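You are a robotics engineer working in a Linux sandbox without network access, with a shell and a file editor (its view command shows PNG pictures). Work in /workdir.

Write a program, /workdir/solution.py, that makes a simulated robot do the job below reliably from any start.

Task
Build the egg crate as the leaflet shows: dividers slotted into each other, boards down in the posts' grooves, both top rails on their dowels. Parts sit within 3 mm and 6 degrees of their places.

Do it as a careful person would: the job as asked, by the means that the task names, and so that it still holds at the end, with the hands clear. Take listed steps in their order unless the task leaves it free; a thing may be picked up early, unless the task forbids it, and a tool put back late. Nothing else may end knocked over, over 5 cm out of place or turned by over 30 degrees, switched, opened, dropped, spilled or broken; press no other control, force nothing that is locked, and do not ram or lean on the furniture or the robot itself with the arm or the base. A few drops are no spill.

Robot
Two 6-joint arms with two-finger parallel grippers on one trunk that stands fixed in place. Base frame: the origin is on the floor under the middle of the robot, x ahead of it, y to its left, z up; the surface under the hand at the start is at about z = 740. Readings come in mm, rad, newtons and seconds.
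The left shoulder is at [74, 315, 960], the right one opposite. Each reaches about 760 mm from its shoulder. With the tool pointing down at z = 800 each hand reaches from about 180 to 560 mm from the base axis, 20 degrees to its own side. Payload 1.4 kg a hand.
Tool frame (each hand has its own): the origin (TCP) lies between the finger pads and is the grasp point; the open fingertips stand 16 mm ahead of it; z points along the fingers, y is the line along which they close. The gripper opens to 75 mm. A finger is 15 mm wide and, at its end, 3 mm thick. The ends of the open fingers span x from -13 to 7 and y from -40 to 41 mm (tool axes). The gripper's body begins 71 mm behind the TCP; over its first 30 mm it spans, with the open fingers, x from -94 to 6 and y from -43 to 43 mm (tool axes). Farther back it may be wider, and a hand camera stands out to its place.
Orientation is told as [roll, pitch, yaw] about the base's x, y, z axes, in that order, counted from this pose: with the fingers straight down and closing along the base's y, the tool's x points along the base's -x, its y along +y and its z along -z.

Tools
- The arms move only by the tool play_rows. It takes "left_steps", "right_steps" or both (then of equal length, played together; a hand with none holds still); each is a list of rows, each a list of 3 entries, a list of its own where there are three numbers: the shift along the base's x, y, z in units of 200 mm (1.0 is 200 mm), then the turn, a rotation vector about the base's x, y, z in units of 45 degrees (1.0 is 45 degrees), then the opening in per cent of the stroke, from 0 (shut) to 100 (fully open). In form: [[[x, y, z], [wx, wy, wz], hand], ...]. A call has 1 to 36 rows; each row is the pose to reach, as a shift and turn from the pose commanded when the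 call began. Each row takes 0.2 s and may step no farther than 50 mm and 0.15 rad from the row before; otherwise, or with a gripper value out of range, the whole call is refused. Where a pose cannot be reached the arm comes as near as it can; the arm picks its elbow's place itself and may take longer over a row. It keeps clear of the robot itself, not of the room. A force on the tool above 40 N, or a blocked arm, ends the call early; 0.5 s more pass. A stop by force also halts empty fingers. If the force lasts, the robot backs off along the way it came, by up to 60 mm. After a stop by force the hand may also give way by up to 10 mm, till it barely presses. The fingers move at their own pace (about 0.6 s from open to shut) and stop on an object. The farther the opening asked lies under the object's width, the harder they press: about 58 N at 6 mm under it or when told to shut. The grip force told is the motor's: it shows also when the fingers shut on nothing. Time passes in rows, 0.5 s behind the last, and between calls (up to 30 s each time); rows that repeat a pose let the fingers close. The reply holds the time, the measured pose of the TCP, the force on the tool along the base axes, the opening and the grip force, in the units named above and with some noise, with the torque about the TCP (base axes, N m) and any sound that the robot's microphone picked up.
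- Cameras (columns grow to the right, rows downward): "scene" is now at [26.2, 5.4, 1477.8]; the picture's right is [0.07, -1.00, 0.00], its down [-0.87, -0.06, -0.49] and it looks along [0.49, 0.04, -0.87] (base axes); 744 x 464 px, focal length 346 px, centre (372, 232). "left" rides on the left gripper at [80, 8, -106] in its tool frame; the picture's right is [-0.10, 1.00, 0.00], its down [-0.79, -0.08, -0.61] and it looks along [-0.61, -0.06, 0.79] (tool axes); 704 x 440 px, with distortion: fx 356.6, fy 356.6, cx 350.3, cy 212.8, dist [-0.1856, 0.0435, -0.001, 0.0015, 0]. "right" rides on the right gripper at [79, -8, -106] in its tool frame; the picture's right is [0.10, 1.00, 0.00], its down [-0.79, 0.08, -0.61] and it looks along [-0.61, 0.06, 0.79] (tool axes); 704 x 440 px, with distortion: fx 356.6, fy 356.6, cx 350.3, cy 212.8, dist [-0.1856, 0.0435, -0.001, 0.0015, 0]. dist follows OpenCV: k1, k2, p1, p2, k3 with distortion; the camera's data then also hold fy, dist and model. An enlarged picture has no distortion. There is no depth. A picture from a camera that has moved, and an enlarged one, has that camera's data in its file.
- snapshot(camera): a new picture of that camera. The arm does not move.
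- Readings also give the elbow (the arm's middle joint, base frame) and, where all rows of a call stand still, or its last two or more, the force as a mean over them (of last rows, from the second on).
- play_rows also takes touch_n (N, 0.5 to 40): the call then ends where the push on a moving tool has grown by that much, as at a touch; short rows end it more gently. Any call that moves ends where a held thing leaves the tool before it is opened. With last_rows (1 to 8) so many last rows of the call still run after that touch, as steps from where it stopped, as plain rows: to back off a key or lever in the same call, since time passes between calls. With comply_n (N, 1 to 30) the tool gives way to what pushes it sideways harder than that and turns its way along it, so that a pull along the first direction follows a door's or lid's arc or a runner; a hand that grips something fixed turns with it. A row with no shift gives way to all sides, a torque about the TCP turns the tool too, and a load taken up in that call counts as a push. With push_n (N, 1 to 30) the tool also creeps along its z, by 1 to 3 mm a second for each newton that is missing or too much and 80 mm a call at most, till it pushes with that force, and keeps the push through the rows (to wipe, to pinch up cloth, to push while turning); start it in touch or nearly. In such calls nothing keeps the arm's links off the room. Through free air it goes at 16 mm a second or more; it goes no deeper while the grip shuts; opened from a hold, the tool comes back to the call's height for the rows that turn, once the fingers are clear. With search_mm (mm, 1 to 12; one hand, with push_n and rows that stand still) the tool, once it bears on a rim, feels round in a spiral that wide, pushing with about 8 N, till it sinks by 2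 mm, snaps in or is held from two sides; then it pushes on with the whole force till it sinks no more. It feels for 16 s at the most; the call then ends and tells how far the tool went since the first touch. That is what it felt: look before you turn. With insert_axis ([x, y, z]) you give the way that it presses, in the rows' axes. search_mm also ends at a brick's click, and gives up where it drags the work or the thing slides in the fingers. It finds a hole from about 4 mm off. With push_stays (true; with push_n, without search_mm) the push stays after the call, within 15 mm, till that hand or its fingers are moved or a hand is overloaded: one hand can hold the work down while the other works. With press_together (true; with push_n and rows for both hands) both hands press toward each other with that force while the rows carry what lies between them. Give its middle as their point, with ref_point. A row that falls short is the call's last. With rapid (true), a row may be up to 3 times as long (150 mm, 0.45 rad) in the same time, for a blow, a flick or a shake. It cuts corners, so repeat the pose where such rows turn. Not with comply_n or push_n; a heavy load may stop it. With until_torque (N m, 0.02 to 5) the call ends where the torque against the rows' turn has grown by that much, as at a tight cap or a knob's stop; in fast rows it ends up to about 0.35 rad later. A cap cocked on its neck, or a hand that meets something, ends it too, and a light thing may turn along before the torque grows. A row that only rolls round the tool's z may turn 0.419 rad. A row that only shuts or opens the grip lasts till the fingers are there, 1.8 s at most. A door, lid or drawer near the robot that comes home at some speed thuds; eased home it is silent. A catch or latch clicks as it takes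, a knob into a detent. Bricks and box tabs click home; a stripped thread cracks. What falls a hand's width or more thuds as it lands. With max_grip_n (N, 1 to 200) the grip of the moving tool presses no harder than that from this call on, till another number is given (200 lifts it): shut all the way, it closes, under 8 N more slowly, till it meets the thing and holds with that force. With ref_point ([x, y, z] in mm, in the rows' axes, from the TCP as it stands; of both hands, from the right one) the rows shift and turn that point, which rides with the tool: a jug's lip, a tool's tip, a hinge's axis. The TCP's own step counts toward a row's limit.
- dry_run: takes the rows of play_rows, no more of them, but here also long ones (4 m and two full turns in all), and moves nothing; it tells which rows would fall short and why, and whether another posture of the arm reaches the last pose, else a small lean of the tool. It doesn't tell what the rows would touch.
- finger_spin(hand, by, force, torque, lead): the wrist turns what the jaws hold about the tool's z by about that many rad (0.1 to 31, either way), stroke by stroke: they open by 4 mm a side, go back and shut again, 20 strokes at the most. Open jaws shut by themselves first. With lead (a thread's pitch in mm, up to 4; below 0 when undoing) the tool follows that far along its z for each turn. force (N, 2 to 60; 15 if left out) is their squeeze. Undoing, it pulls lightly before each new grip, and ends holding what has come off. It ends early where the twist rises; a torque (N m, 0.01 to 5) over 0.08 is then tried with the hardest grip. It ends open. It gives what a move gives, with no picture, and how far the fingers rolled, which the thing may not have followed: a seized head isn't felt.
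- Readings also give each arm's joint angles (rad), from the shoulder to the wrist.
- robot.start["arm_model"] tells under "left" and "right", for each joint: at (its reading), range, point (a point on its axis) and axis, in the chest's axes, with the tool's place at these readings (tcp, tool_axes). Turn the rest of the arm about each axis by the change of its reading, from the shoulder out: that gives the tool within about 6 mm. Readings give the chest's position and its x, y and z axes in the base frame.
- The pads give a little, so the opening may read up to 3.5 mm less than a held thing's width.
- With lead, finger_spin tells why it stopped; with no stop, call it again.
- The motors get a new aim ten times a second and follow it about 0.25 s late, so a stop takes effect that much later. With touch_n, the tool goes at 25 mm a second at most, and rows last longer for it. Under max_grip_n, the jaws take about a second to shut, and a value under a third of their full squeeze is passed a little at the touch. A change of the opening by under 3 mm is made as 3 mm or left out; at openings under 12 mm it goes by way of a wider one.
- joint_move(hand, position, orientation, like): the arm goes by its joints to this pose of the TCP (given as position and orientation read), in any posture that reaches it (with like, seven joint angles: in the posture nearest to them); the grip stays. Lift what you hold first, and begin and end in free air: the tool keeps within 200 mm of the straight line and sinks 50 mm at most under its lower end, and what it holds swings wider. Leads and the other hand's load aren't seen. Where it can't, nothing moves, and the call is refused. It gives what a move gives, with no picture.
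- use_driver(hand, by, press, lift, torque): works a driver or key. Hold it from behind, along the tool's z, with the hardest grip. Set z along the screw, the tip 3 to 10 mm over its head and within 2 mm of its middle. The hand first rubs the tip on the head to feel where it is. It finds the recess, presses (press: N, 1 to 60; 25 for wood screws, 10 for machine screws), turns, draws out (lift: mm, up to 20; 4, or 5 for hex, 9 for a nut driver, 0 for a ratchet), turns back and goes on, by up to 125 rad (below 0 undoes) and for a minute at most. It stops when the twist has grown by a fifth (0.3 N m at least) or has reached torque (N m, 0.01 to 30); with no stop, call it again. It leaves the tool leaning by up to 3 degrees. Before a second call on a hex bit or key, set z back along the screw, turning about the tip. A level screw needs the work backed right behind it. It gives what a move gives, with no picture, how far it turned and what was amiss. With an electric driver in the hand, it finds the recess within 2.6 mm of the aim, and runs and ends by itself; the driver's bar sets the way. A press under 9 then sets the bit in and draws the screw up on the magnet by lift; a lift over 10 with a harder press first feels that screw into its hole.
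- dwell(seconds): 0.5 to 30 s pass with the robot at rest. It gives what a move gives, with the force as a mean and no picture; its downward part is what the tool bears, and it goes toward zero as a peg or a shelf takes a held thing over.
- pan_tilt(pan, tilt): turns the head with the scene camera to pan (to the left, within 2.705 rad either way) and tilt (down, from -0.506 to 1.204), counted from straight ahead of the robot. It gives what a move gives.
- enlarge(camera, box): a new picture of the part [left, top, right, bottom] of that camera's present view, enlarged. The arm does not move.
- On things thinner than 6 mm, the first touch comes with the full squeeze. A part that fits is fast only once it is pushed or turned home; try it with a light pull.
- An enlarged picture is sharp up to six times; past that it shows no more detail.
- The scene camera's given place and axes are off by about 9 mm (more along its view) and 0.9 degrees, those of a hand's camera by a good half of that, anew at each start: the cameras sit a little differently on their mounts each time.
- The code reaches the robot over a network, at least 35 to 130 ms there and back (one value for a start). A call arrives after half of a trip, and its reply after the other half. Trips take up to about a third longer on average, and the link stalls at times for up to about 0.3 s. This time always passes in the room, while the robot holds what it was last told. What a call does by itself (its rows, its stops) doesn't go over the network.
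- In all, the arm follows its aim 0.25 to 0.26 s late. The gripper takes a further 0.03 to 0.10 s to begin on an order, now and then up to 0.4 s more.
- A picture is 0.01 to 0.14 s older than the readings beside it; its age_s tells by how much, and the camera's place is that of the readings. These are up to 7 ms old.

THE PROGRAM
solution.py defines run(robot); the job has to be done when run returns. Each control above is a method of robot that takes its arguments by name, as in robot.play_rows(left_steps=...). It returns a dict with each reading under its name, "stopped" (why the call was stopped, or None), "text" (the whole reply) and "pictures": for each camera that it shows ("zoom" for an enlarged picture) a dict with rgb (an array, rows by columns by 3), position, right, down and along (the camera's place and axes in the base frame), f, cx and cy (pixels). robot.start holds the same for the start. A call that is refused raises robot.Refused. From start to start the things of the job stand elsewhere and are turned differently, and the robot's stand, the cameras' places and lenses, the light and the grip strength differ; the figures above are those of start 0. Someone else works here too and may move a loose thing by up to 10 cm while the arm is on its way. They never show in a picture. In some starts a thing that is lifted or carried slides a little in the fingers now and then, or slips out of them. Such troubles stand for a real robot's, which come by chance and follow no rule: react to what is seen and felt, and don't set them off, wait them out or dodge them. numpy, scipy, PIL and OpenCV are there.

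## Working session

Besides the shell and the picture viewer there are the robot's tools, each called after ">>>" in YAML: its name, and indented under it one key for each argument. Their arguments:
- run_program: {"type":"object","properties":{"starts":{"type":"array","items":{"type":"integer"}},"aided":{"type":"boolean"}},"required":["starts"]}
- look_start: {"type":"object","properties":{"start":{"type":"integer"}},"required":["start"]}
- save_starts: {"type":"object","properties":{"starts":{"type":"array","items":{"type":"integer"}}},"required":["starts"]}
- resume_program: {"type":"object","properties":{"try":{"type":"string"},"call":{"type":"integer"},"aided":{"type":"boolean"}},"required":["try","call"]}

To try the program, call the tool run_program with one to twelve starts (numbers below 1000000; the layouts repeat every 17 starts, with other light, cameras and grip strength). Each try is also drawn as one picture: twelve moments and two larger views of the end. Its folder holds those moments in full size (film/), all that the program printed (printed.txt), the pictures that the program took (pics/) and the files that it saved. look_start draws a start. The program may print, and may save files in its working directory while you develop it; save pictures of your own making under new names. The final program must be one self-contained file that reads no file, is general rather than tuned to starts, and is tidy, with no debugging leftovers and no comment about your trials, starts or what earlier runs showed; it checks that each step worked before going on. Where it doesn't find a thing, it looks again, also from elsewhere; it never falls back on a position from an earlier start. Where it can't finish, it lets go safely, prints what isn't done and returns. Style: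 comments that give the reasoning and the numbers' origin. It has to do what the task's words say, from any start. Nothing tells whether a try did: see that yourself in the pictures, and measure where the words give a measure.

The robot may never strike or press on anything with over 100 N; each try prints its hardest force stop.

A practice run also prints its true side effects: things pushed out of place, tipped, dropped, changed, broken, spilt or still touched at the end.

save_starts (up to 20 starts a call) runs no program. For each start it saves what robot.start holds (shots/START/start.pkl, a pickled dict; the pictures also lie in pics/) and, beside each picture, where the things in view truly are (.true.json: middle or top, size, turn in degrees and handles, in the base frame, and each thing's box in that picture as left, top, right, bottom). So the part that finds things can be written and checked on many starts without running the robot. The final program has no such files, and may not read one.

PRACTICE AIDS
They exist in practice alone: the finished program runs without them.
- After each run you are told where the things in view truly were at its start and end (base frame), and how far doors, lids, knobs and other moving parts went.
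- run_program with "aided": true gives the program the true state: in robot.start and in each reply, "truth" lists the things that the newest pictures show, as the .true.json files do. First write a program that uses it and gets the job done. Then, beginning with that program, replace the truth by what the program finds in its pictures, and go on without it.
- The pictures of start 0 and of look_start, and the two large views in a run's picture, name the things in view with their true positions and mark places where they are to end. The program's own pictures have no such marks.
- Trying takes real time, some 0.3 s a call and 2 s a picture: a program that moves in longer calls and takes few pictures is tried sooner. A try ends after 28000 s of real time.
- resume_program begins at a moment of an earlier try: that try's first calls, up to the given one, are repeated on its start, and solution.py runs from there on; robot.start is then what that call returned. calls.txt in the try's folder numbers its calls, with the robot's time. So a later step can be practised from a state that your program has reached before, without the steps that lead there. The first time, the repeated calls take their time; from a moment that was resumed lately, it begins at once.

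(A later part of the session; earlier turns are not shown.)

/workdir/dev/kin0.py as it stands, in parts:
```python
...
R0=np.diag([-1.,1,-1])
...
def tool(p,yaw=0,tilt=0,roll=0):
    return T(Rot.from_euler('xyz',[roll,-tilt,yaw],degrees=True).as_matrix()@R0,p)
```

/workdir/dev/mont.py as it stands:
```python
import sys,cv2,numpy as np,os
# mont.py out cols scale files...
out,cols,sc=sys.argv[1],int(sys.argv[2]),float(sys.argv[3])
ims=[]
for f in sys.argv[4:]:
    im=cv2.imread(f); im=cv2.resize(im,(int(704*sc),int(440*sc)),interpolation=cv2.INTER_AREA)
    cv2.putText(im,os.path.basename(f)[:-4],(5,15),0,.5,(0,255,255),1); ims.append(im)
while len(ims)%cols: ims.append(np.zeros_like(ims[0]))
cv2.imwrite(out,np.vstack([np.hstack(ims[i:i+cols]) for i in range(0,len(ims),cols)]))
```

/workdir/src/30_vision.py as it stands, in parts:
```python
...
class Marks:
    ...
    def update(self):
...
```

View /workdir/start0/pics/000_scene.png

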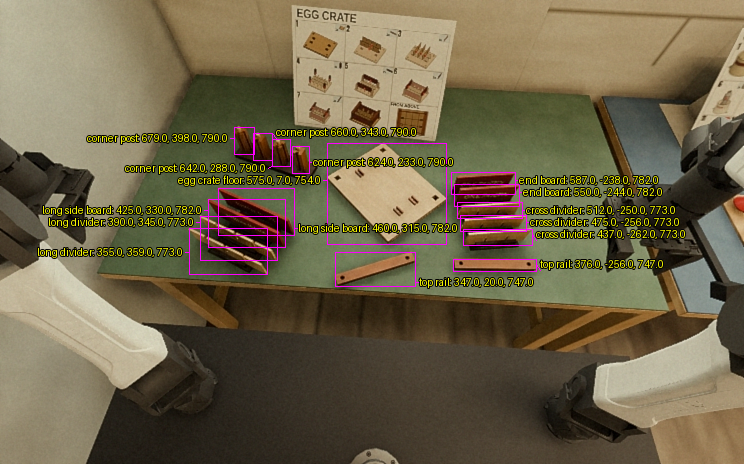

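```bash
cd /workdir && cat dev/montage.py dev/t2.py dev/t3.py dev/t5.py dev/t6.py; cat dev/e8.py; cat shots/0/pics/000_scene.true.json | head -c 2500; ls runs; ls runs/010_start0/pics | head -80
```

```text
import pickle,numpy as np,cv2,json
ims=[]
for i in range(17):
    s=pickle.load(open(f'shots/{i}/start.pkl','rb'))
    im=s['pictures']['scene']['rgb'][:,:,::-1].copy()
    cv2.putText(im,str(i),(10,30),0,1,(0,0,255),2)
    ims.append(im[:380])
    t=json.load(open(f'shots/{i}/pics/000_scene.true.json'))['things']
    print(i,s['pictures']['scene']['position'],s['pictures']['scene']['f'],s['head pan, tilt'],s['left_position'],s['right_position'],s['chest position'])
    for n in ['egg crate floor','corner post','long divider','long side board','cross divider','end board','top rail']:
        print('   ',n,[(*map(int,x['centre']),int(x['yaw'])) for x in t if x['name']==n], set(tuple(x['size']) for x in t if x['name']==n))
ims.append(np.zeros_like(ims[0]))
for k in range(3):
    cv2.imwrite(f'dev/m{k}.png',np.vstack([np.hstack(ims[6*k+2*j:6*k+2*j+2]) for j in range(3)]))
import json,pickle,time
for f in ['src/10_geometry.py','src/30_vision.py','dev/shapes0.py']: exec(open(f).read())
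np.set_printoptions(precision=2,suppress=True,linewidth=150)
def load(p):
    d=json.load(open(p+'.json')); d['rgb']=cv2.imread(p+'.png')[:,:,::-1].copy(); return d
S=shapes(D)
t=json.load(open('shots/0/pics/000_scene.true.json'))['things']
kind={'egg crate floor':('floor',758),'corner post':('post',757),'long divider':('long',748),'long side board':('side',748),'end board':('end',748),'top rail':('rail',740),'cross divider':('cross',748)}
B=[Frame(flat(*x['centre'][:2],kind[x['name']][1],x['yaw']*DEG),S[kind[x['name']][0]],name=kind[x['name']][0]) for x in t]
B+=[Frame(flat(408,337,740,-113*DEG),S['lstand'],name='lstand'),Frame(flat(651,316,740,-108*DEG),S['block'],name='block'),Frame(flat(512,-250,740,-81*DEG),S['rstand'],name='rstand')]
if __name__=='__main__':
    P=[load('runs/003_start0/pics/%03d_zoom'%i) for i in (8,9,10)]
    im=cv2.imread('runs/003_start0/cross.png'); P.append(dict(P[0],f=1457.5,cx=-167.9,cy=282.6,rgb=im[:,:,::-1].copy()))
    cam=Frame(given_pose(P[0])); V=[View(p,cam) for p in P]
    t0=time.time()
    c0=cam.local
    m,C=fit(V,B[:16],B,{cam:spread(9,.9)},widths=(16,8,4,2))
    print(time.time()-t0,twist_between(c0,cam.local)/spread(1,1),support(m))
    m=[Marks(v,B,B) for v in V]
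    ims=[draw(v,m) for v in V]
    cv2.imwrite('dev/a.png',np.vstack([np.hstack(ims[:2]),np.hstack(ims[2:])]))
exec(open('dev/t2.py').read().split("if __name__")[0])
rng=np.random.default_rng(0)
def maskfor(view,h,native):
    # hand-drawn outline of the open fingers in the native picture
    P=np.array([(255,158),(272,190),(272,368),(350,368),(350,328),(450,322),(435,175),(440,140),(455,145),(490,195),(590,265),(628,322),(600,385),(560,440),(150,440),(100,335),(125,290),(215,205)],float)
    if h=='right': P=np.c_[704-P[:,0]+2,P[:,1]+20][::-1]; P[:,1]=np.where(P[:,1]>435,440,P[:,1]-2)
    P=np.concatenate([np.linspace(a,b,8,endpoint=False) for a,b in zip(P,np.roll(P,-1,0))])
    uv=view.pixels(native.rays(P)*100)
    m=np.zeros(view.size[::-1],np.uint8); cv2.fillPoly(m,[uv.round().astype(np.int32)],1); view.blind=m
groups=[]
P=[load('runs/003_start0/pics/%03d_zoom'%i) for i in (8,9,10)]
im=cv2.imread('runs/003_start0/cross.png'); P.append(dict(P[0],f=1457.5,cx=-167.9,cy=282.6,rgb=im[:,:,::-1].copy()))
cam=Frame(given_pose(P[0])); V=[View(p,cam) for p in P]
fit(V,B[:16],B,{cam:spread(9,.9)},widths=(16,8,4,2))
groups.append((cam,V,'scene',None,given_pose(P[0])))
ims=[]
for run in ['008_start0','004_start0']:
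  log=pickle.load(open(f'runs/{run}/log.pkl','rb'))
  for i,e in enumerate(log):
    if e['tag']=='snap':
        h=list(e['pictures'])[0]; p=e['pictures'][h]
        cam=Frame(given_pose(p)); v=View(p,cam); maskfor(v,h,v); V=[v]
        for z in log[i+1:]:
            if z['tag']!='zoom': break
            V.append(View(z['pictures']['zoom'],cam)); maskfor(V[-1],h,v)
        t0=time.time()
        hunt([v],B[:16],B,cam,np.diag(spread(8,3)**2),rng); t1=time.time()
        m,C=fit([v],B[:16],B,{cam:spread(8,3)},widths=(4,2,1))
        print(run,i,h,'%.2f %.2f'%(t1-t0,time.time()-t1),twist_between(given_pose(p),cam.local)/spread(1,1),support(m))
        ims.append(draw(v,m))
        if support(m)[1]>.55 and support(m)[0]>300: groups.append((cam,V,h,log[i-1],given_pose(p)))
pickle.dump(([(c.local,[(v.rgb,v.f,v.centre,v.dist,v.blind) for v in V],h,{k:x for k,x in (r or {}).items() if k!='pictures'},g) for c,V,h,r,g in groups]),open('dev/groups.pkl','wb'))
cv2.imwrite('dev/a.png',np.vstack([np.hstack(ims[i:i+2]) for i in (2,8)]))
exec(open('dev/t2.py').read().split("if __name__")[0])
rng=np.random.default_rng(0)
D,locs,_=pickle.load(open('dev/fit4.pkl','rb')); S=shapes(D)
for b,l in zip(B,locs): b.local=l; b.shape=S[b.name]
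log=pickle.load(open('runs/011_start0/log.pkl','rb')); out=[]
for i,e in enumerate(log):
    if e['tag']=='snap':
        h=e['hand']; p=e['pictures'][h]
        cam=Frame(given_pose(p)); v=View(p,cam)
        P=np.array([(348,150),(372,195),(455,270),(465,360),(565,370),(565,440),(170,440),(180,330),(240,300),(325,195)],float)
        if h=='right': P=np.c_[704-P[:,0],P[:,1]+15]
        v.blind=cv2.fillPoly(np.zeros((440,704),np.uint8),[P.astype(np.int32)],1)
        hunt([v],B[:16],B,cam,np.diag(spread(8,3)**2),rng)
        m,C=fit([v],B[:16],B,{cam:spread(8,3)},widths=(4,2,1,1))
        s=support(m)
        if s[1]>.7 and s[0]>200: out.append((h,{k:x for k,x in log[i-1].items() if k!='pictures'},given_pose(p),cam.local,C))
        else: print('bad',i,s)
pickle.dump(out,open('dev/kin_data.pkl','wb'))
import sys; sys.path.insert(0,'dev')
from kin0 import *
exec(open('src/10_geometry.py').read())
from scipy.optimize import least_squares
np.set_printoptions(precision=2,suppress=True,linewidth=150)
s=pickle.load(open('shots/0/start.pkl','rb')); data=pickle.load(open('dev/kin_data.pkl','rb'))
for h in('left','right'):
    k=Kin(s,h); d=[x for x in data if x[0]==h]
    Q=np.array([k.ik(read_pose(x[1],h),np.array(x[1][h+'_joint angles'])[J])[0] for x in d])
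    QC=np.array([k.ik(x[1]['cmd'],q)[0] for x,q in zip(d,Q)])
    mount=inv(read_pose(d[0][1],h))@d[0][2]
    def grav(q):
        A,ax,pt=k.fk(q,True); c=[(pt[1]+pt[2])/2,(pt[2]+pt[3])/2,(pt[3]+pt[4])/2,pt[5],apply(A,(-40,0,-85))]; m=[1.4,1.0,.45,.4,.7]
        return np.array([sum(np.cross(c[l]-pt[j],[0,0,-9.81e-3*m[l]])@ax[j] for l in range(max(j-1,0),5)) for j in range(6)])
    Tq=np.array([grav(q) for q in Q])
    SG=np.tanh((Q-QC)/DEG/.15); TS=np.tanh(Tq/.03)
    for name,use in [('offs',0),('+lag',1),('+lag+tsign',2),('+lag+scale',3)]:
        def res(x):
            M=nudge(mount,x[:6]*spread(1,1)); W=nudge(np.eye(4),x[18:24]*spread(1,1))
            return np.array([twist_between(W@k.fk(q+(x[6:12]+x[12:18]*t+x[24:30]*sg*(use>0)+x[30:36]*(ts*(use==2)+(q-Q[0])*(use==3)))*DEG)@M,e[3])/spread(1,1) for q,t,e,sg,ts in zip(Q,Tq,d,SG,TS)])
        f=lambda x:np.r_[(res(x)*[2,2,2,8,8,8]).ravel(),x[:6]/[4,4,4,.5,.5,.5],x[6:12]/2,x[12:18]/.5,x[18:24]/[1,1,1,.1,.1,.1],x[24:]/.5]
        x=least_squares(f,np.zeros(36),loss='soft_l1').x
        print(h,name,'rms',res(x).std(0))
        if use==1: print(x.reshape(-1,6)[:5]); r1=res(x)
        if use>1: print(x[30:])
    if h=='left':
      for r,e in zip(r1,d): print(r,np.sqrt(np.diag(e[4]))/spread(1,1))
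def run(robot):
    K={h:Kin(robot.start,h) for h in('left','right')}
    st={}; log=[]; cur={}
    rng=np.random.default_rng(int(robot.start['left_position'][0]*10))
    def rd(h,r):
        cur[h]=K[h].ik(read_pose(r,h),np.array(r[h+'_joint angles'])[J])[0]
    def jm(h,G):
        o=Rot.from_matrix(G[:3,:3]@R0.T).as_euler('xyz')
        r=robot.joint_move(hand=h,position=G[:3,3].tolist(),orientation=o.tolist()); st[h]=G; rd(h,r)
    def rows(tag,Q):
        a={}
        for h in Q:
            C=st[h]; Gs=[K[h].fk(q) for q in Q[h]]
            a[h+'_steps']=[[((G[:3,3]-C[:3,3])/200).tolist(),(logr(G[:3,:3]@C[:3,:3].T)/(np.pi/4)).tolist(),100] for G in Gs]; st[h]=Gs[-1]
        r=robot.play_rows(**a,rapid=bool(tag=='p2'))
        for h in Q:
            q0=cur[h]; rd(h,r); log.append((tag,h,r['clock'],q0,np.array(Q[h]),cur[h],{k:v for k,v in r.items() if k.startswith(h)}))
    F=np.radians([.5,1.6,.9,1.6,1.2,.7])
    P,yaw,tilt=[430,170,900],-30,15
    jm('left',tool(P,yaw,tilt)); jm('right',tool([P[0],-P[1],P[2]],-yaw,tilt))
    rows('c',{h:[cur[h]]*2 for h in K}); rows('c',{h:[cur[h]]*2 for h in K})
    home=dict(cur)
    def series(tag,lo,hi,n,cnt):
        for i in range(cnt):
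            Q={}
            for h in K:
                sg=np.where(rng.uniform(-1,1,6)*.03>cur[h]-home[h],1,-1)
                Q[h]=[cur[h]+np.radians(sg*rng.uniform(lo,hi,6))]*n+[cur[h]]
            rows(tag,Q)
    z=np.zeros(6); e=np.eye(6)
    series('hold',z,z,2,8)
    series('tiny',z+.1,z+.1,2,8)
    series('j2',e[1]*2,e[1]*2.3,2,8)
    series('j4',e[3]*2,e[3]*2.3,2,8)
    series('j1',e[0]*.4,e[0]*.6,2,8)
    series('p2',[.8,1.4,1.2,1.2,1.5,1],[2,2.8,2.6,2.6,3,2.4],2,36)
    series('p5',[.3,1,.7,.9,.9,.5],[1.4,2.3,2,2.2,2.2,1.6],5,36)
    pickle.dump(log,open('log.pkl','wb'))
{"time_s": 0.0, "things": [{"name": "egg crate floor", "centre": [575.0, 7.0, 754.0], "size": [250.0, 198.0, 28.0], "yaw": -137.0, "tilt": 0, "foot_top_z": [740.0, 768.0], "box": [327, 143, 446, 244]}, {"name": "corner post", "centre": [679.0, 398.0, 790.0], "size": [24.0, 24.0, 97.0], "yaw": 162.0, "tilt": 0, "foot_top_z": [742.0, 839.0], "box": [234, 127, 254, 154]}, {"name": "corner post", "centre": [660.0, 343.0, 790.0], "size": [24.0, 24.0, 97.0], "yaw": 72.0, "tilt": 0, "foot_top_z": [742.0, 839.0], "box": [253, 133, 272, 160]}, {"name": "corner post", "centre": [642.0, 288.0, 790.0], "size": [24.0, 24.0, 97.0], "yaw": 162.0, "tilt": 0, "foot_top_z": [742.0, 839.0], "box": [272, 139, 290, 166]}, {"name": "corner post", "centre": [624.0, 233.0, 790.0], "size": [24.0, 24.0, 97.0], "yaw": 72.0, "tilt": 0, "foot_top_z": [742.0, 839.0], "box": [292, 146, 309, 173]}, {"name": "long divider", "centre": [355.0, 359.0, 773.0], "size": [200.0, 4.0, 50.0], "yaw": -113.0, "tilt": 0, "foot_top_z": [748.0, 798.0], "box": [189, 228, 267, 274]}, {"name": "long side board", "centre": [425.0, 330.0, 782.0], "size": [197.0, 6.0, 68.0], "yaw": -113.0, "tilt": 0, "foot_top_z": [748.0, 816.0], "box": [208,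 199, 285, 247]}, {"name": "end board", "centre": [550.0, -244.0, 782.0], "size": [145.0, 6.0, 68.0], "yaw": -81.0, "tilt": 0, "foot_top_z": [748.0, 816.0], "box": [454, 184, 519, 206]}, {"name": "top rail", "centre": [376.0, -256.0, 747.0], "size": [188.0, 24.0, 14.0], "yaw": -87.0, "tilt": 0, "foot_top_z": [740.0, 754.0], "box": [453, 259, 536, 271]}, {"name": "long divider", "centre": [390.0, 345.0, 773.0], "size": [200.0, 4.0, 50.0], "yaw": -113.0, "tilt": 0, "foot_top_z": [748.0, 798.0], "box": [200, 216, 277, 260]}, {"name": "long side board", "centre": [460.0, 315.0, 782.0], "size": [197.0, 6.0, 68.0], "yaw": -113.0, "tilt": 0, "foot_top_z": [748.0, 816.0], "box": [218, 188, 294, 235]}, {"name": "end board", "centre": [587.0, -238.0, 782.0], "size": [145.0, 6.0, 68.0], "yaw": -81.0, "tilt": 0, "foot_top_z": [748.0, 816.0], "box": [451, 172, 515, 194]}, {"name": "top rail", "centre": [347.0, 20.0, 747.0], "size": [188.0, 24.0, 14.0], "yaw": -68.0, "tilt": 0, "foot_top_z": [740.0, 754.0], "box": [335, 252, 415, 286]}, {"name": "cross divider", "centre": [437.0, -262.0, 773.0], "size": [148.0, 4.0, 50.0], "yaw": -81.0, "tilt": 0, "foot_top_z": [748.0, 798.0], "box": [463, 229, 532, 245]}, {"name": "cross divider", "centre": [475.0, -256.0, 773.0], "size": [148.0, 4.0002_start1
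003_start0
004_start0
005_start0
006_start0
007_start0
008_start0
009_start0
010_start0
011_start0
012_start0
012_start1
012_start2
013_start3
013_start4
013_start5
000_left.json
000_left.png
000_right.json
000_right.png
000_scene.json
000_scene.png
006_left.json
006_left.png
007_right.json
007_right.png
008_zoom.json
008_zoom.png
011_left.json
011_left.png
012_right.json
012_right.png
013_zoom.json
013_zoom.png
017_left.json
017_left.png
018_right.json
018_right.png
019_zoom.json
019_zoom.png
022_zoom.json
022_zoom.png
025_zoom.json
025_zoom.png
035_right.json
035_right.png
037_right.json
037_right.png
040_right.json
040_right.png
```

View /workdir/dev/m0.png

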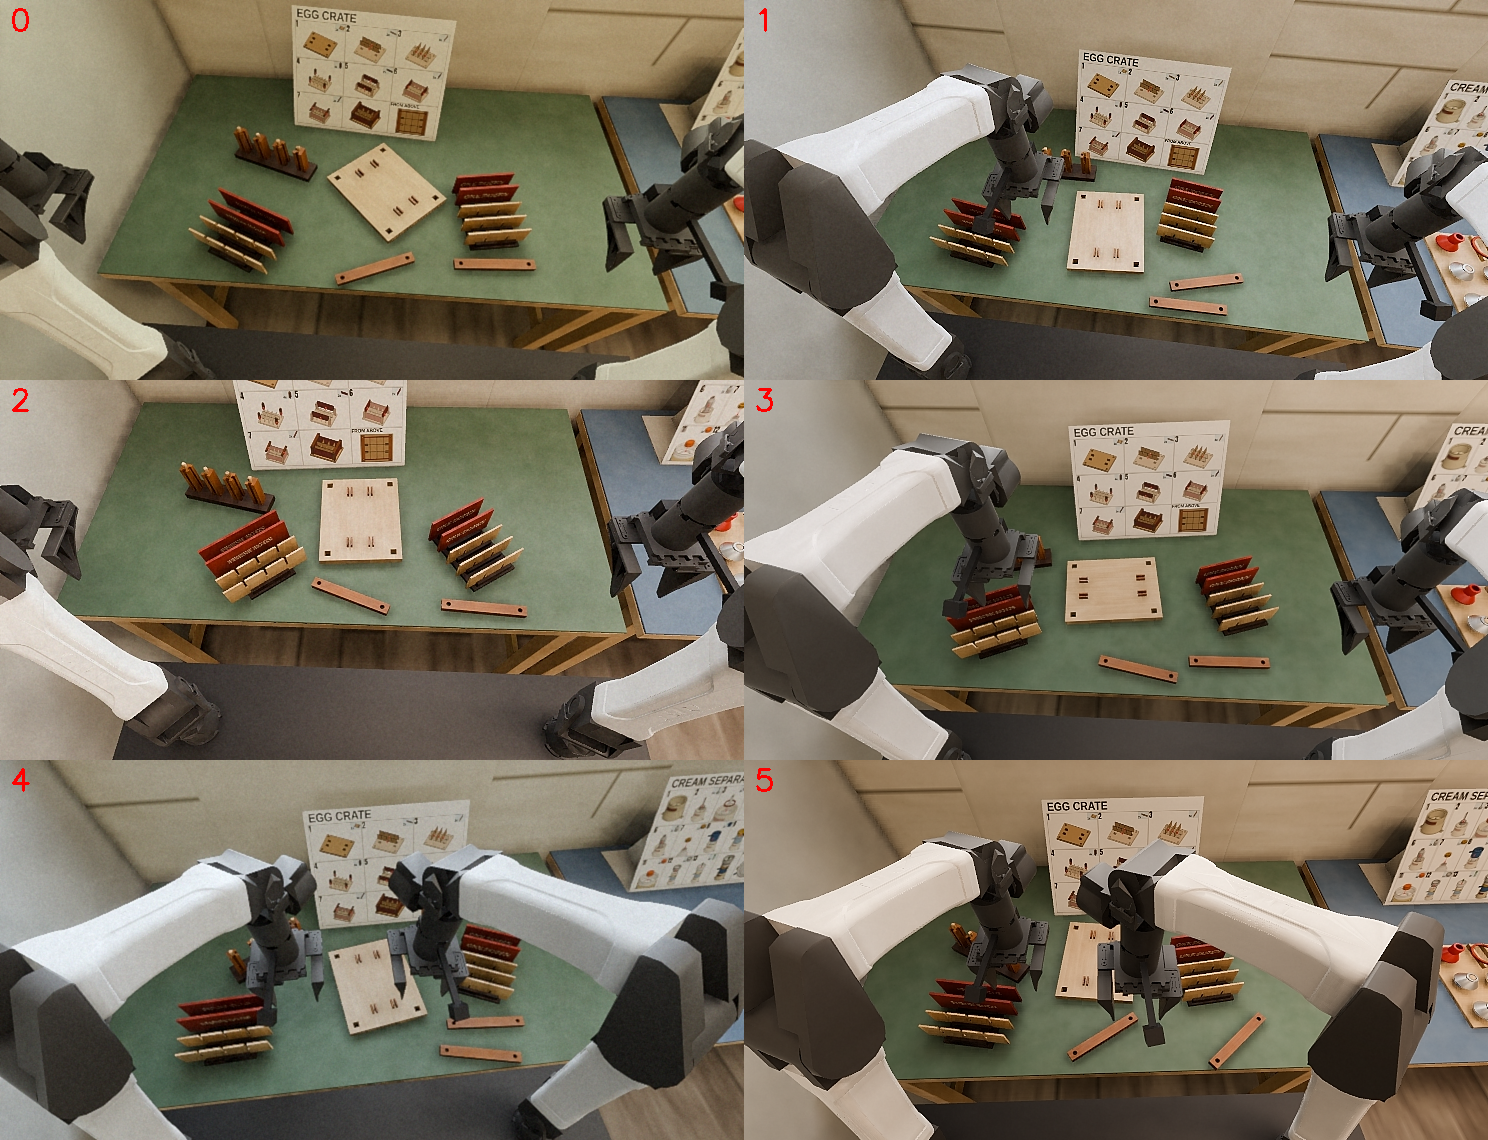

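```bash
cd /workdir && cat dev/e5.py; python3 dev/mont.py dev/a.png 2 1 runs/010_start0/pics/{006_left,007_right,011_left,012_right,017_left,018_right}.png; python3 dev/mont.py dev/b.png 3 0.8 runs/010_start0/pics/{008,013,019,022,025}_zoom.png
```

```text
def run(robot):
    log=[]; st={}
    def keep(tag,r,**kw):
        d={k:v for k,v in r.items() if k not in('truth',)}; d['tag']=tag; d.update(kw); log.append(d)
        return r
    def jm(h,G):
        o=Rot.from_matrix(G[:3,:3]@R0.T).as_euler('xyz')
        r=robot.joint_move(hand=h,position=G[:3,3].tolist(),orientation=o.tolist())
        keep('jm',r,hand=h,cmd=G); st[h]=G; return r
    def go(h,d,g,n=8,**kw):
        rs=[[(np.array(d)*(i+1)/n/200).tolist(),[0,0,0],g] for i in range(n)]
        r=keep('rows',robot.play_rows(**{h+'_steps':rs},**kw),hand=h)
        print(h,d,r['stopped'],r[h+'_position'],r[h+'_ft_force'],r[h+'_gripper_width'],r[h+'_finger_force']); return r
    def zoomat(P,z):
        p=robot.start['pictures']['scene']; d=np.array(P)-p['position']; c=(p['cx']+p['f']*(d@p['right'])/(d@p['along']),p['cy']+p['f']*(d@p['down'])/(d@p['along']))
        w,hh=372/z,232/z
        keep('zoom',robot.enlarge(camera='scene',box=[max(0,c[0]-w),max(0,c[1]-hh),min(744,c[0]+w),min(464,c[1]+hh)]),hand='scene')
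    jm('left',tool([380,130,860],-90,0)); jm('right',tool([380,-170,900],70,35))
    for g in (100,50,0):
        go('left',[0,0,0],g,5); go('right',[0,0,0],g,5)
        for h in('left','right'): keep('snap',robot.snapshot(camera=h),hand=h)
        zoomat([380,130,920],3)
    jm('right',tool([430,-260,880],99,0))
    jm('left',tool([420,60,860],-90,35)); zoomat([420,110,900],2.5)
    jm('left',tool([420,160,860],0,10)); zoomat([420,160,900],2.5)
    jm('left',tool([470,130,830],-25,15))
    go('left',[0,0,-62],0,touch_n=20)
    go('left',[20,-120,0],0,12)
    go('left',[0,0,100],0)
    jm('left',tool([300,450,950],0,0))
    go('right',[0,0,0],40,4)
    go('right',[7,0,-85],40)
    keep('snap',robot.snapshot(camera='right'),hand='right')
    go('right',[0,0,0],0,5)
    keep('snap',robot.snapshot(camera='right'),hand='right')
    go('right',[-30,0,0],0,10)
    keep('snap',robot.snapshot(camera='right'),hand='right')
    go('right',[0,0,0],40,4)
    go('right',[0,0,100],40)
    pickle.dump(log,open('log.pkl','wb'))
```

View /workdir/dev/a.png

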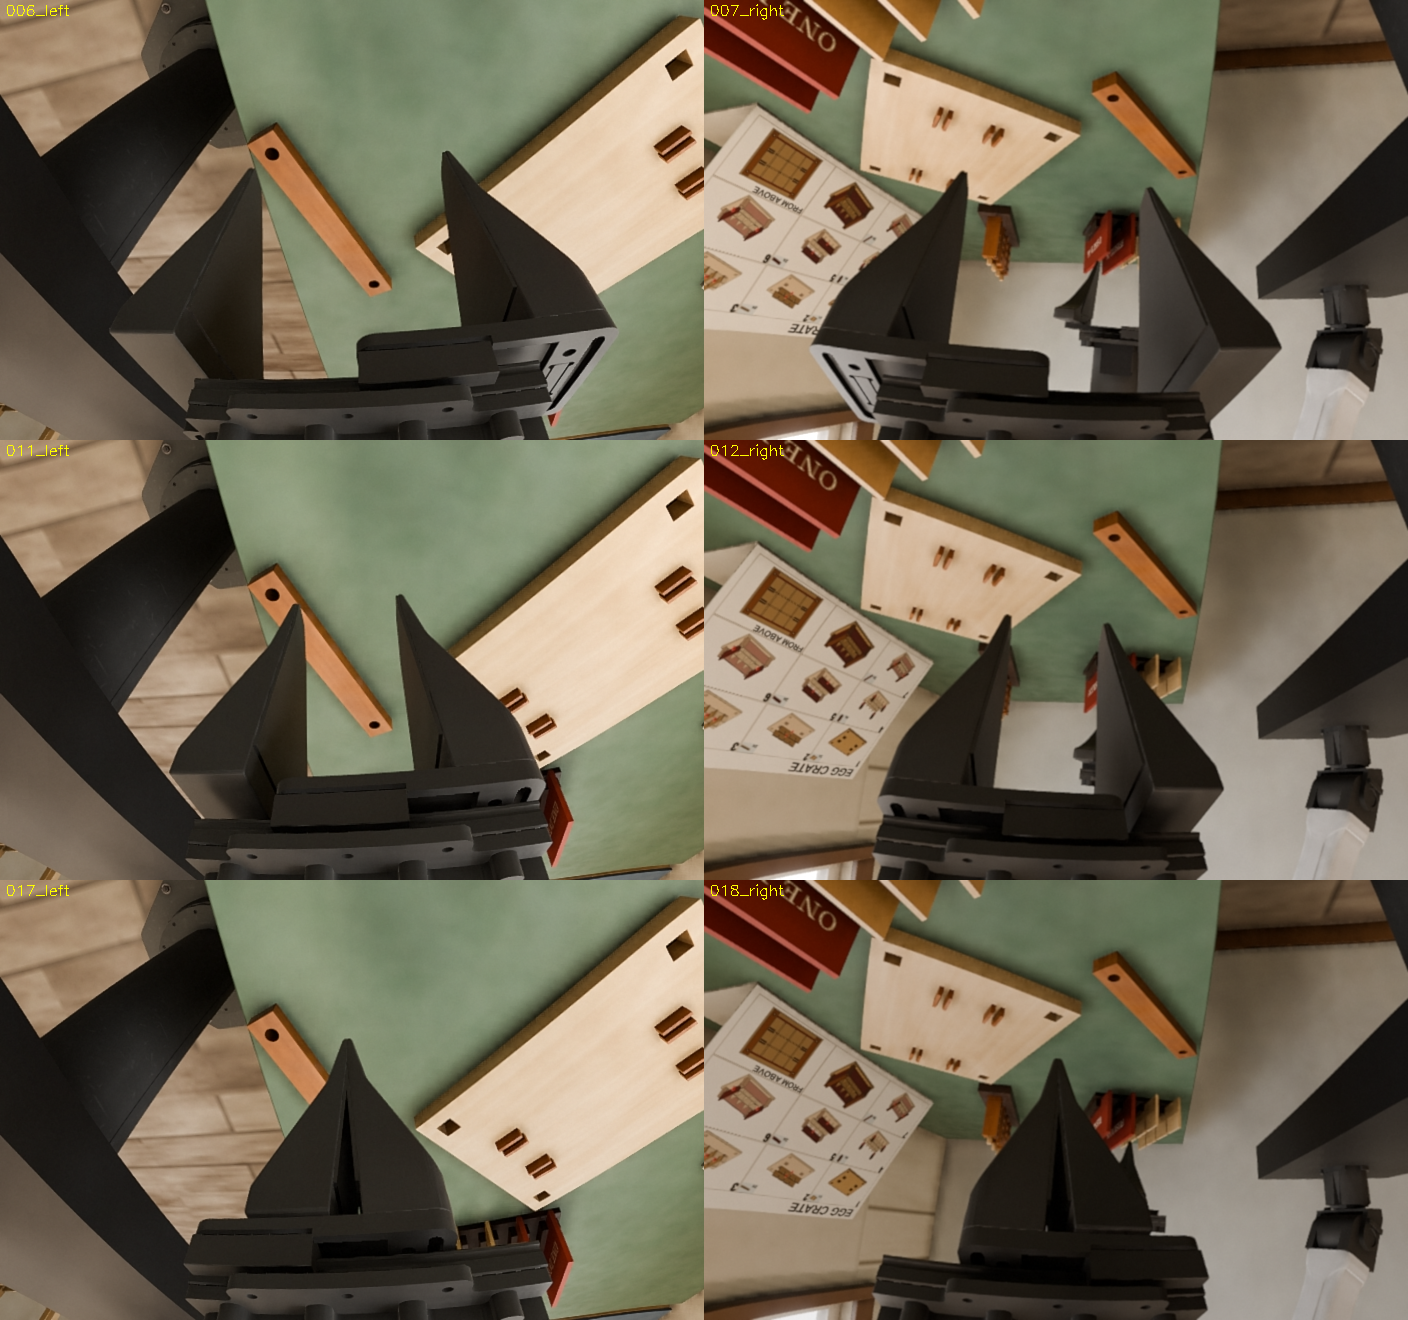

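View /workdir/dev/b.png

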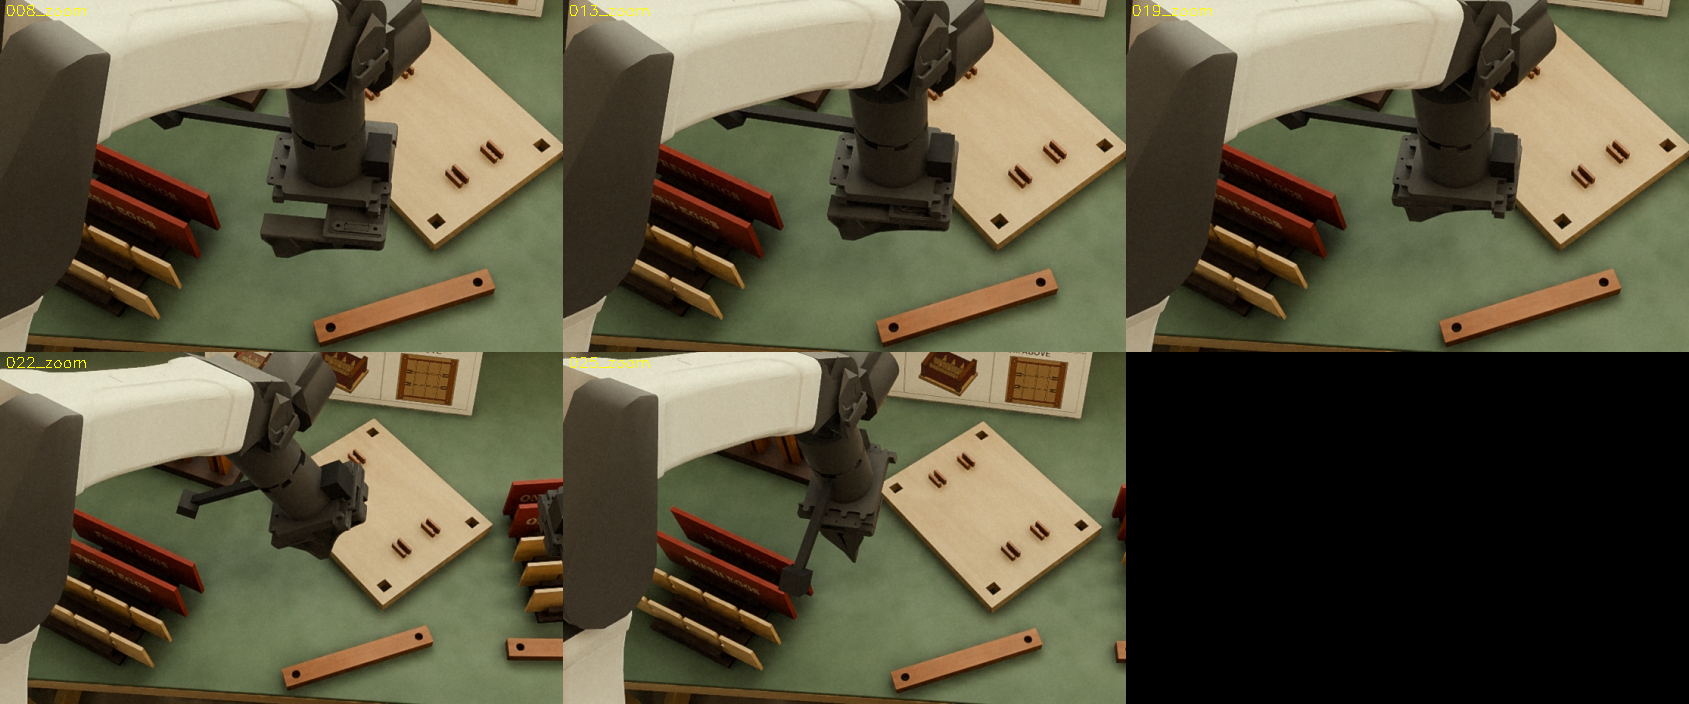

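```bash
cd /workdir && cat > dev/crop.py <<'E'
import cv2,numpy as np,sys
# crop.py out scale x0 y0 x1 y1 gamma files... : grid-annotated crops stacked vertically
out,s=sys.argv[1],float(sys.argv[2]); x0,y0,x1,y1=map(int,sys.argv[3:7]); g=float(sys.argv[7]); ims=[]
for f in sys.argv[8:]:
    im=cv2.imread(f)[y0:y1,x0:x1]; im=(255*(im/255.)**g).astype(np.uint8)
    im=cv2.resize(im,None,fx=s,fy=s,interpolation=cv2.INTER_CUBIC)
    for x in range(-(-x0//50)*50,x1,50):
        for y in range(-(-y0//50)*50,y1,50):
            p=(int((x-x0+.5)*s),int((y-y0+.5)*s)); cv2.drawMarker(im,p,(0,255,255),0,7); cv2.putText(im,f'{x},{y}',(p[0]+3,p[1]-3),0,.35,(0,255,255),1)
    ims.append(im)
cv2.imwrite(out,np.vstack(ims))
E
python3 dev/crop.py dev/a.png 2.6 90 140 640 440 0.55 runs/010_start0/pics/{006_left,017_left}.png
```

```text
(no output)
```

View /workdir/dev/a.png

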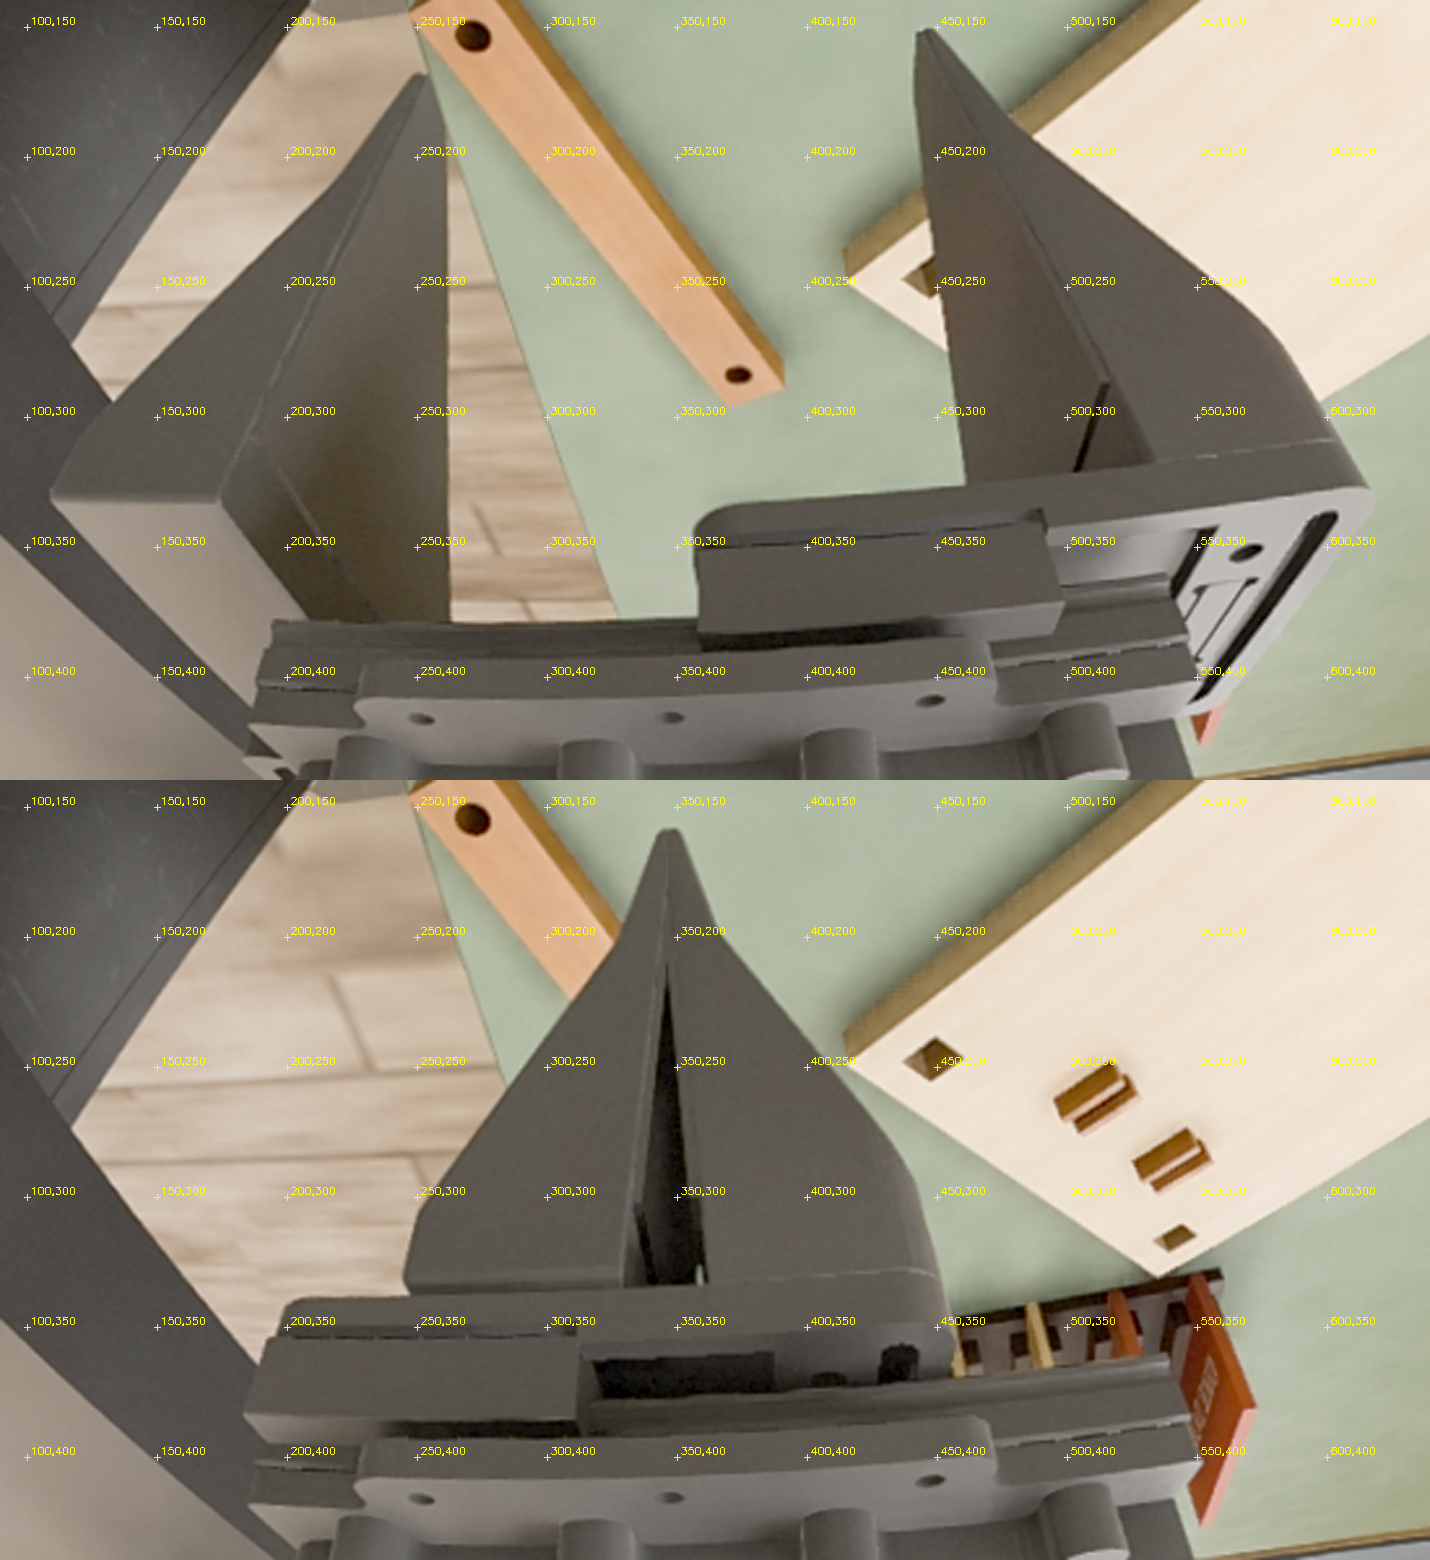

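```bash
cd /workdir && cat > dev/e9.py <<'E'
def run(robot):
    log=[]; st={}
    def keep(tag,r,**kw):
        d={k:v for k,v in r.items() if k not in('truth',)}; d['tag']=tag; d.update(kw); log.append(d)
        return r
    def jm(h,G):
        o=Rot.from_matrix(G[:3,:3]@R0.T).as_euler('xyz')
        r=robot.joint_move(hand=h,position=G[:3,3].tolist(),orientation=o.tolist())
        keep('jm',r,hand=h,cmd=G); st[h]=G; return r
    def go(h,d,g,n=8,**kw):
        rs=[[(np.array(d)*(i+1)/n/200).tolist(),[0,0,0],g] for i in range(n)]
        r=keep('rows',robot.play_rows(**{h+'_steps':rs},**kw),hand=h)
        print(h,d,r['clock'],r['stopped'],r[h+'_position'],r[h+'_ft_force'],r[h+'_gripper_width'],r[h+'_finger_force']); return r
    jm('left',tool([400,150,880],0,0)); jm('right',tool([380,-90,930],75,80))
    def shot():
        r=keep('snap',robot.snapshot(camera='right'),hand='right'); print(r.get('clock'))
        keep('zoom',robot.enlarge(camera='right',box=[200,0,552,220]),hand='right')
    shot()
    jm('left',tool([400,150,880],-85,0)); shot()
    go('left',[0,0,0],0,5); shot()
    jm('left',tool([400,150,880],-40,0)); shot()
    jm('left',tool([250,560,950],0,0))
    jm('right',tool([450,-90,880],20,10)); go('right',[0,0,0],0,5)
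    go('right',[0,0,-125],0,12,touch_n=15)
    go('right',[0,0,6],0,2)
    go('right',[40,190,0],0,16)
    go('right',[0,-20,100],0,8)
    jm('right',tool([250,-560,950],0,0))
    pickle.dump(log,open('log.pkl','wb'))
E
cat dev/kin0.py <(echo) dev/e9.py > solution.py
```

```text
(no output)
```

>>> run_program:
  starts: [0]

```text
start 0: the program ran to its end; ended at 26 s after 21 calls; force stops 0; side effects: none; picture: runs/014_start0/film.png
truly, at the start (base frame, mm): egg crate floor middle [575.0, 7.0, 754.0], turned -137.0 degrees; corner post middle [679.0, 398.0, 790.0], turned 162.0 degrees; corner post middle [660.0, 343.0, 790.0], turned 72.0 degrees; corner post middle [642.0, 288.0, 790.0], turned 162.0 degrees; corner post middle [624.0, 233.0, 790.0], turned 72.0 degrees; long divider middle [355.0, 359.0, 773.0], turned -113.0 degrees; long side board middle [425.0, 330.0, 782.0], turned -113.0 degrees; end board middle [550.0, -244.0, 782.0], turned -81.0 degrees; top rail middle [376.0, -256.0, 747.0], turned -87.0 degrees; long divider middle [390.0, 345.0, 773.0], turned -113.0 degrees; long side board middle [460.0, 315.0, 782.0], turned -113.0 degrees; end board middle [587.0, -238.0, 782.0], turned -81.0 degrees; top rail middle [347.0, 20.0, 747.0], turned -68.0 degrees; cross divider middle [437.0, -262.0, 773.0], turned -81.0 degrees; cross divider middle [475.0, -256.0, 773.0], turned -81.0 degrees; cross divider middle [512.0, -250.0, 773.0], turned -81.0 degrees
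truly, at the end (base frame, mm): egg crate floor middle [616.0, 47.0, 754.0], turned -156.0 degrees; corner post middle [679.0, 398.0, 790.0], turned 162.0 degrees; corner post middle [660.0, 343.0, 790.0], turned 72.0 degrees; corner post middle [642.0, 288.0, 790.0], turned 162.0 degrees; corner post middle [624.0, 233.0, 790.0], turned 72.0 degrees; long divider middle [355.0, 359.0, 773.0], turned -113.0 degrees; long side board middle [425.0, 330.0, 782.0], turned -113.0 degrees; end board middle [550.0, -244.0, 782.0], turned -81.0 degrees; top rail middle [376.0, -256.0, 747.0], turned -87.0 degrees; long divider middle [390.0, 345.0, 773.0], turned -113.0 degrees; long side board middle [460.0, 315.0, 782.0], turned -113.0 degrees; end board middle [587.0, -238.0, 782.0], turned -81.0 degrees; top rail middle [347.0, 20.0, 747.0], turned -68.0 degrees; cross divider middle [437.0, -262.0, 773.0], turned -81.0 degrees; cross divider middle [475.0, -256.0, 773.0], turned -81.0 degrees; cross divider middle [512.0, -250.0, 773.0], turned -81.0 degrees
None
None
left [0, 0, 0] 6.7 None [396.5, 152.9, 872.5] [3.2, -1.0, -0.1] 0.0 44.3
None
None
right [0, 0, 0] 13.3 None [450.1, -88.8, 885.0] [-3.8, -1.4, -0.2] 0.0 44.5
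right [0, 0, -125] 18.9 None [453.0, -85.9, 770.6] [0.0, -0.1, 1.5] 0.0 44.7
right [0, 0, 6] 19.9 None [453.9, -85.4, 770.4] [0.2, 0.1, 1.8] 0.0 44.8
right [40, 190, 0] 22.6 None [475.6, 29.5, 773.4] [-3.8, -4.0, 2.6] 0.0 44.5
right [0, -20, 100] 24.4 None [476.1, 20.0, 821.5] [1.8, 0.8, -0.7] 0.0 44.5
```

```bash
cd /workdir && ls runs/014_start0/pics; python3 dev/mont.py dev/a.png 2 1 $(ls runs/014_start0/pics/*.png | grep -v 000_)
```

```text
000_left.json
000_left.png
000_right.json
000_right.png
000_scene.json
000_scene.png
003_right.json
003_right.png
004_zoom.json
004_zoom.png
006_right.json
006_right.png
007_zoom.json
007_zoom.png
010_right.json
010_right.png
011_zoom.json
011_zoom.png
013_right.json
013_right.png
014_zoom.json
014_zoom.png
```

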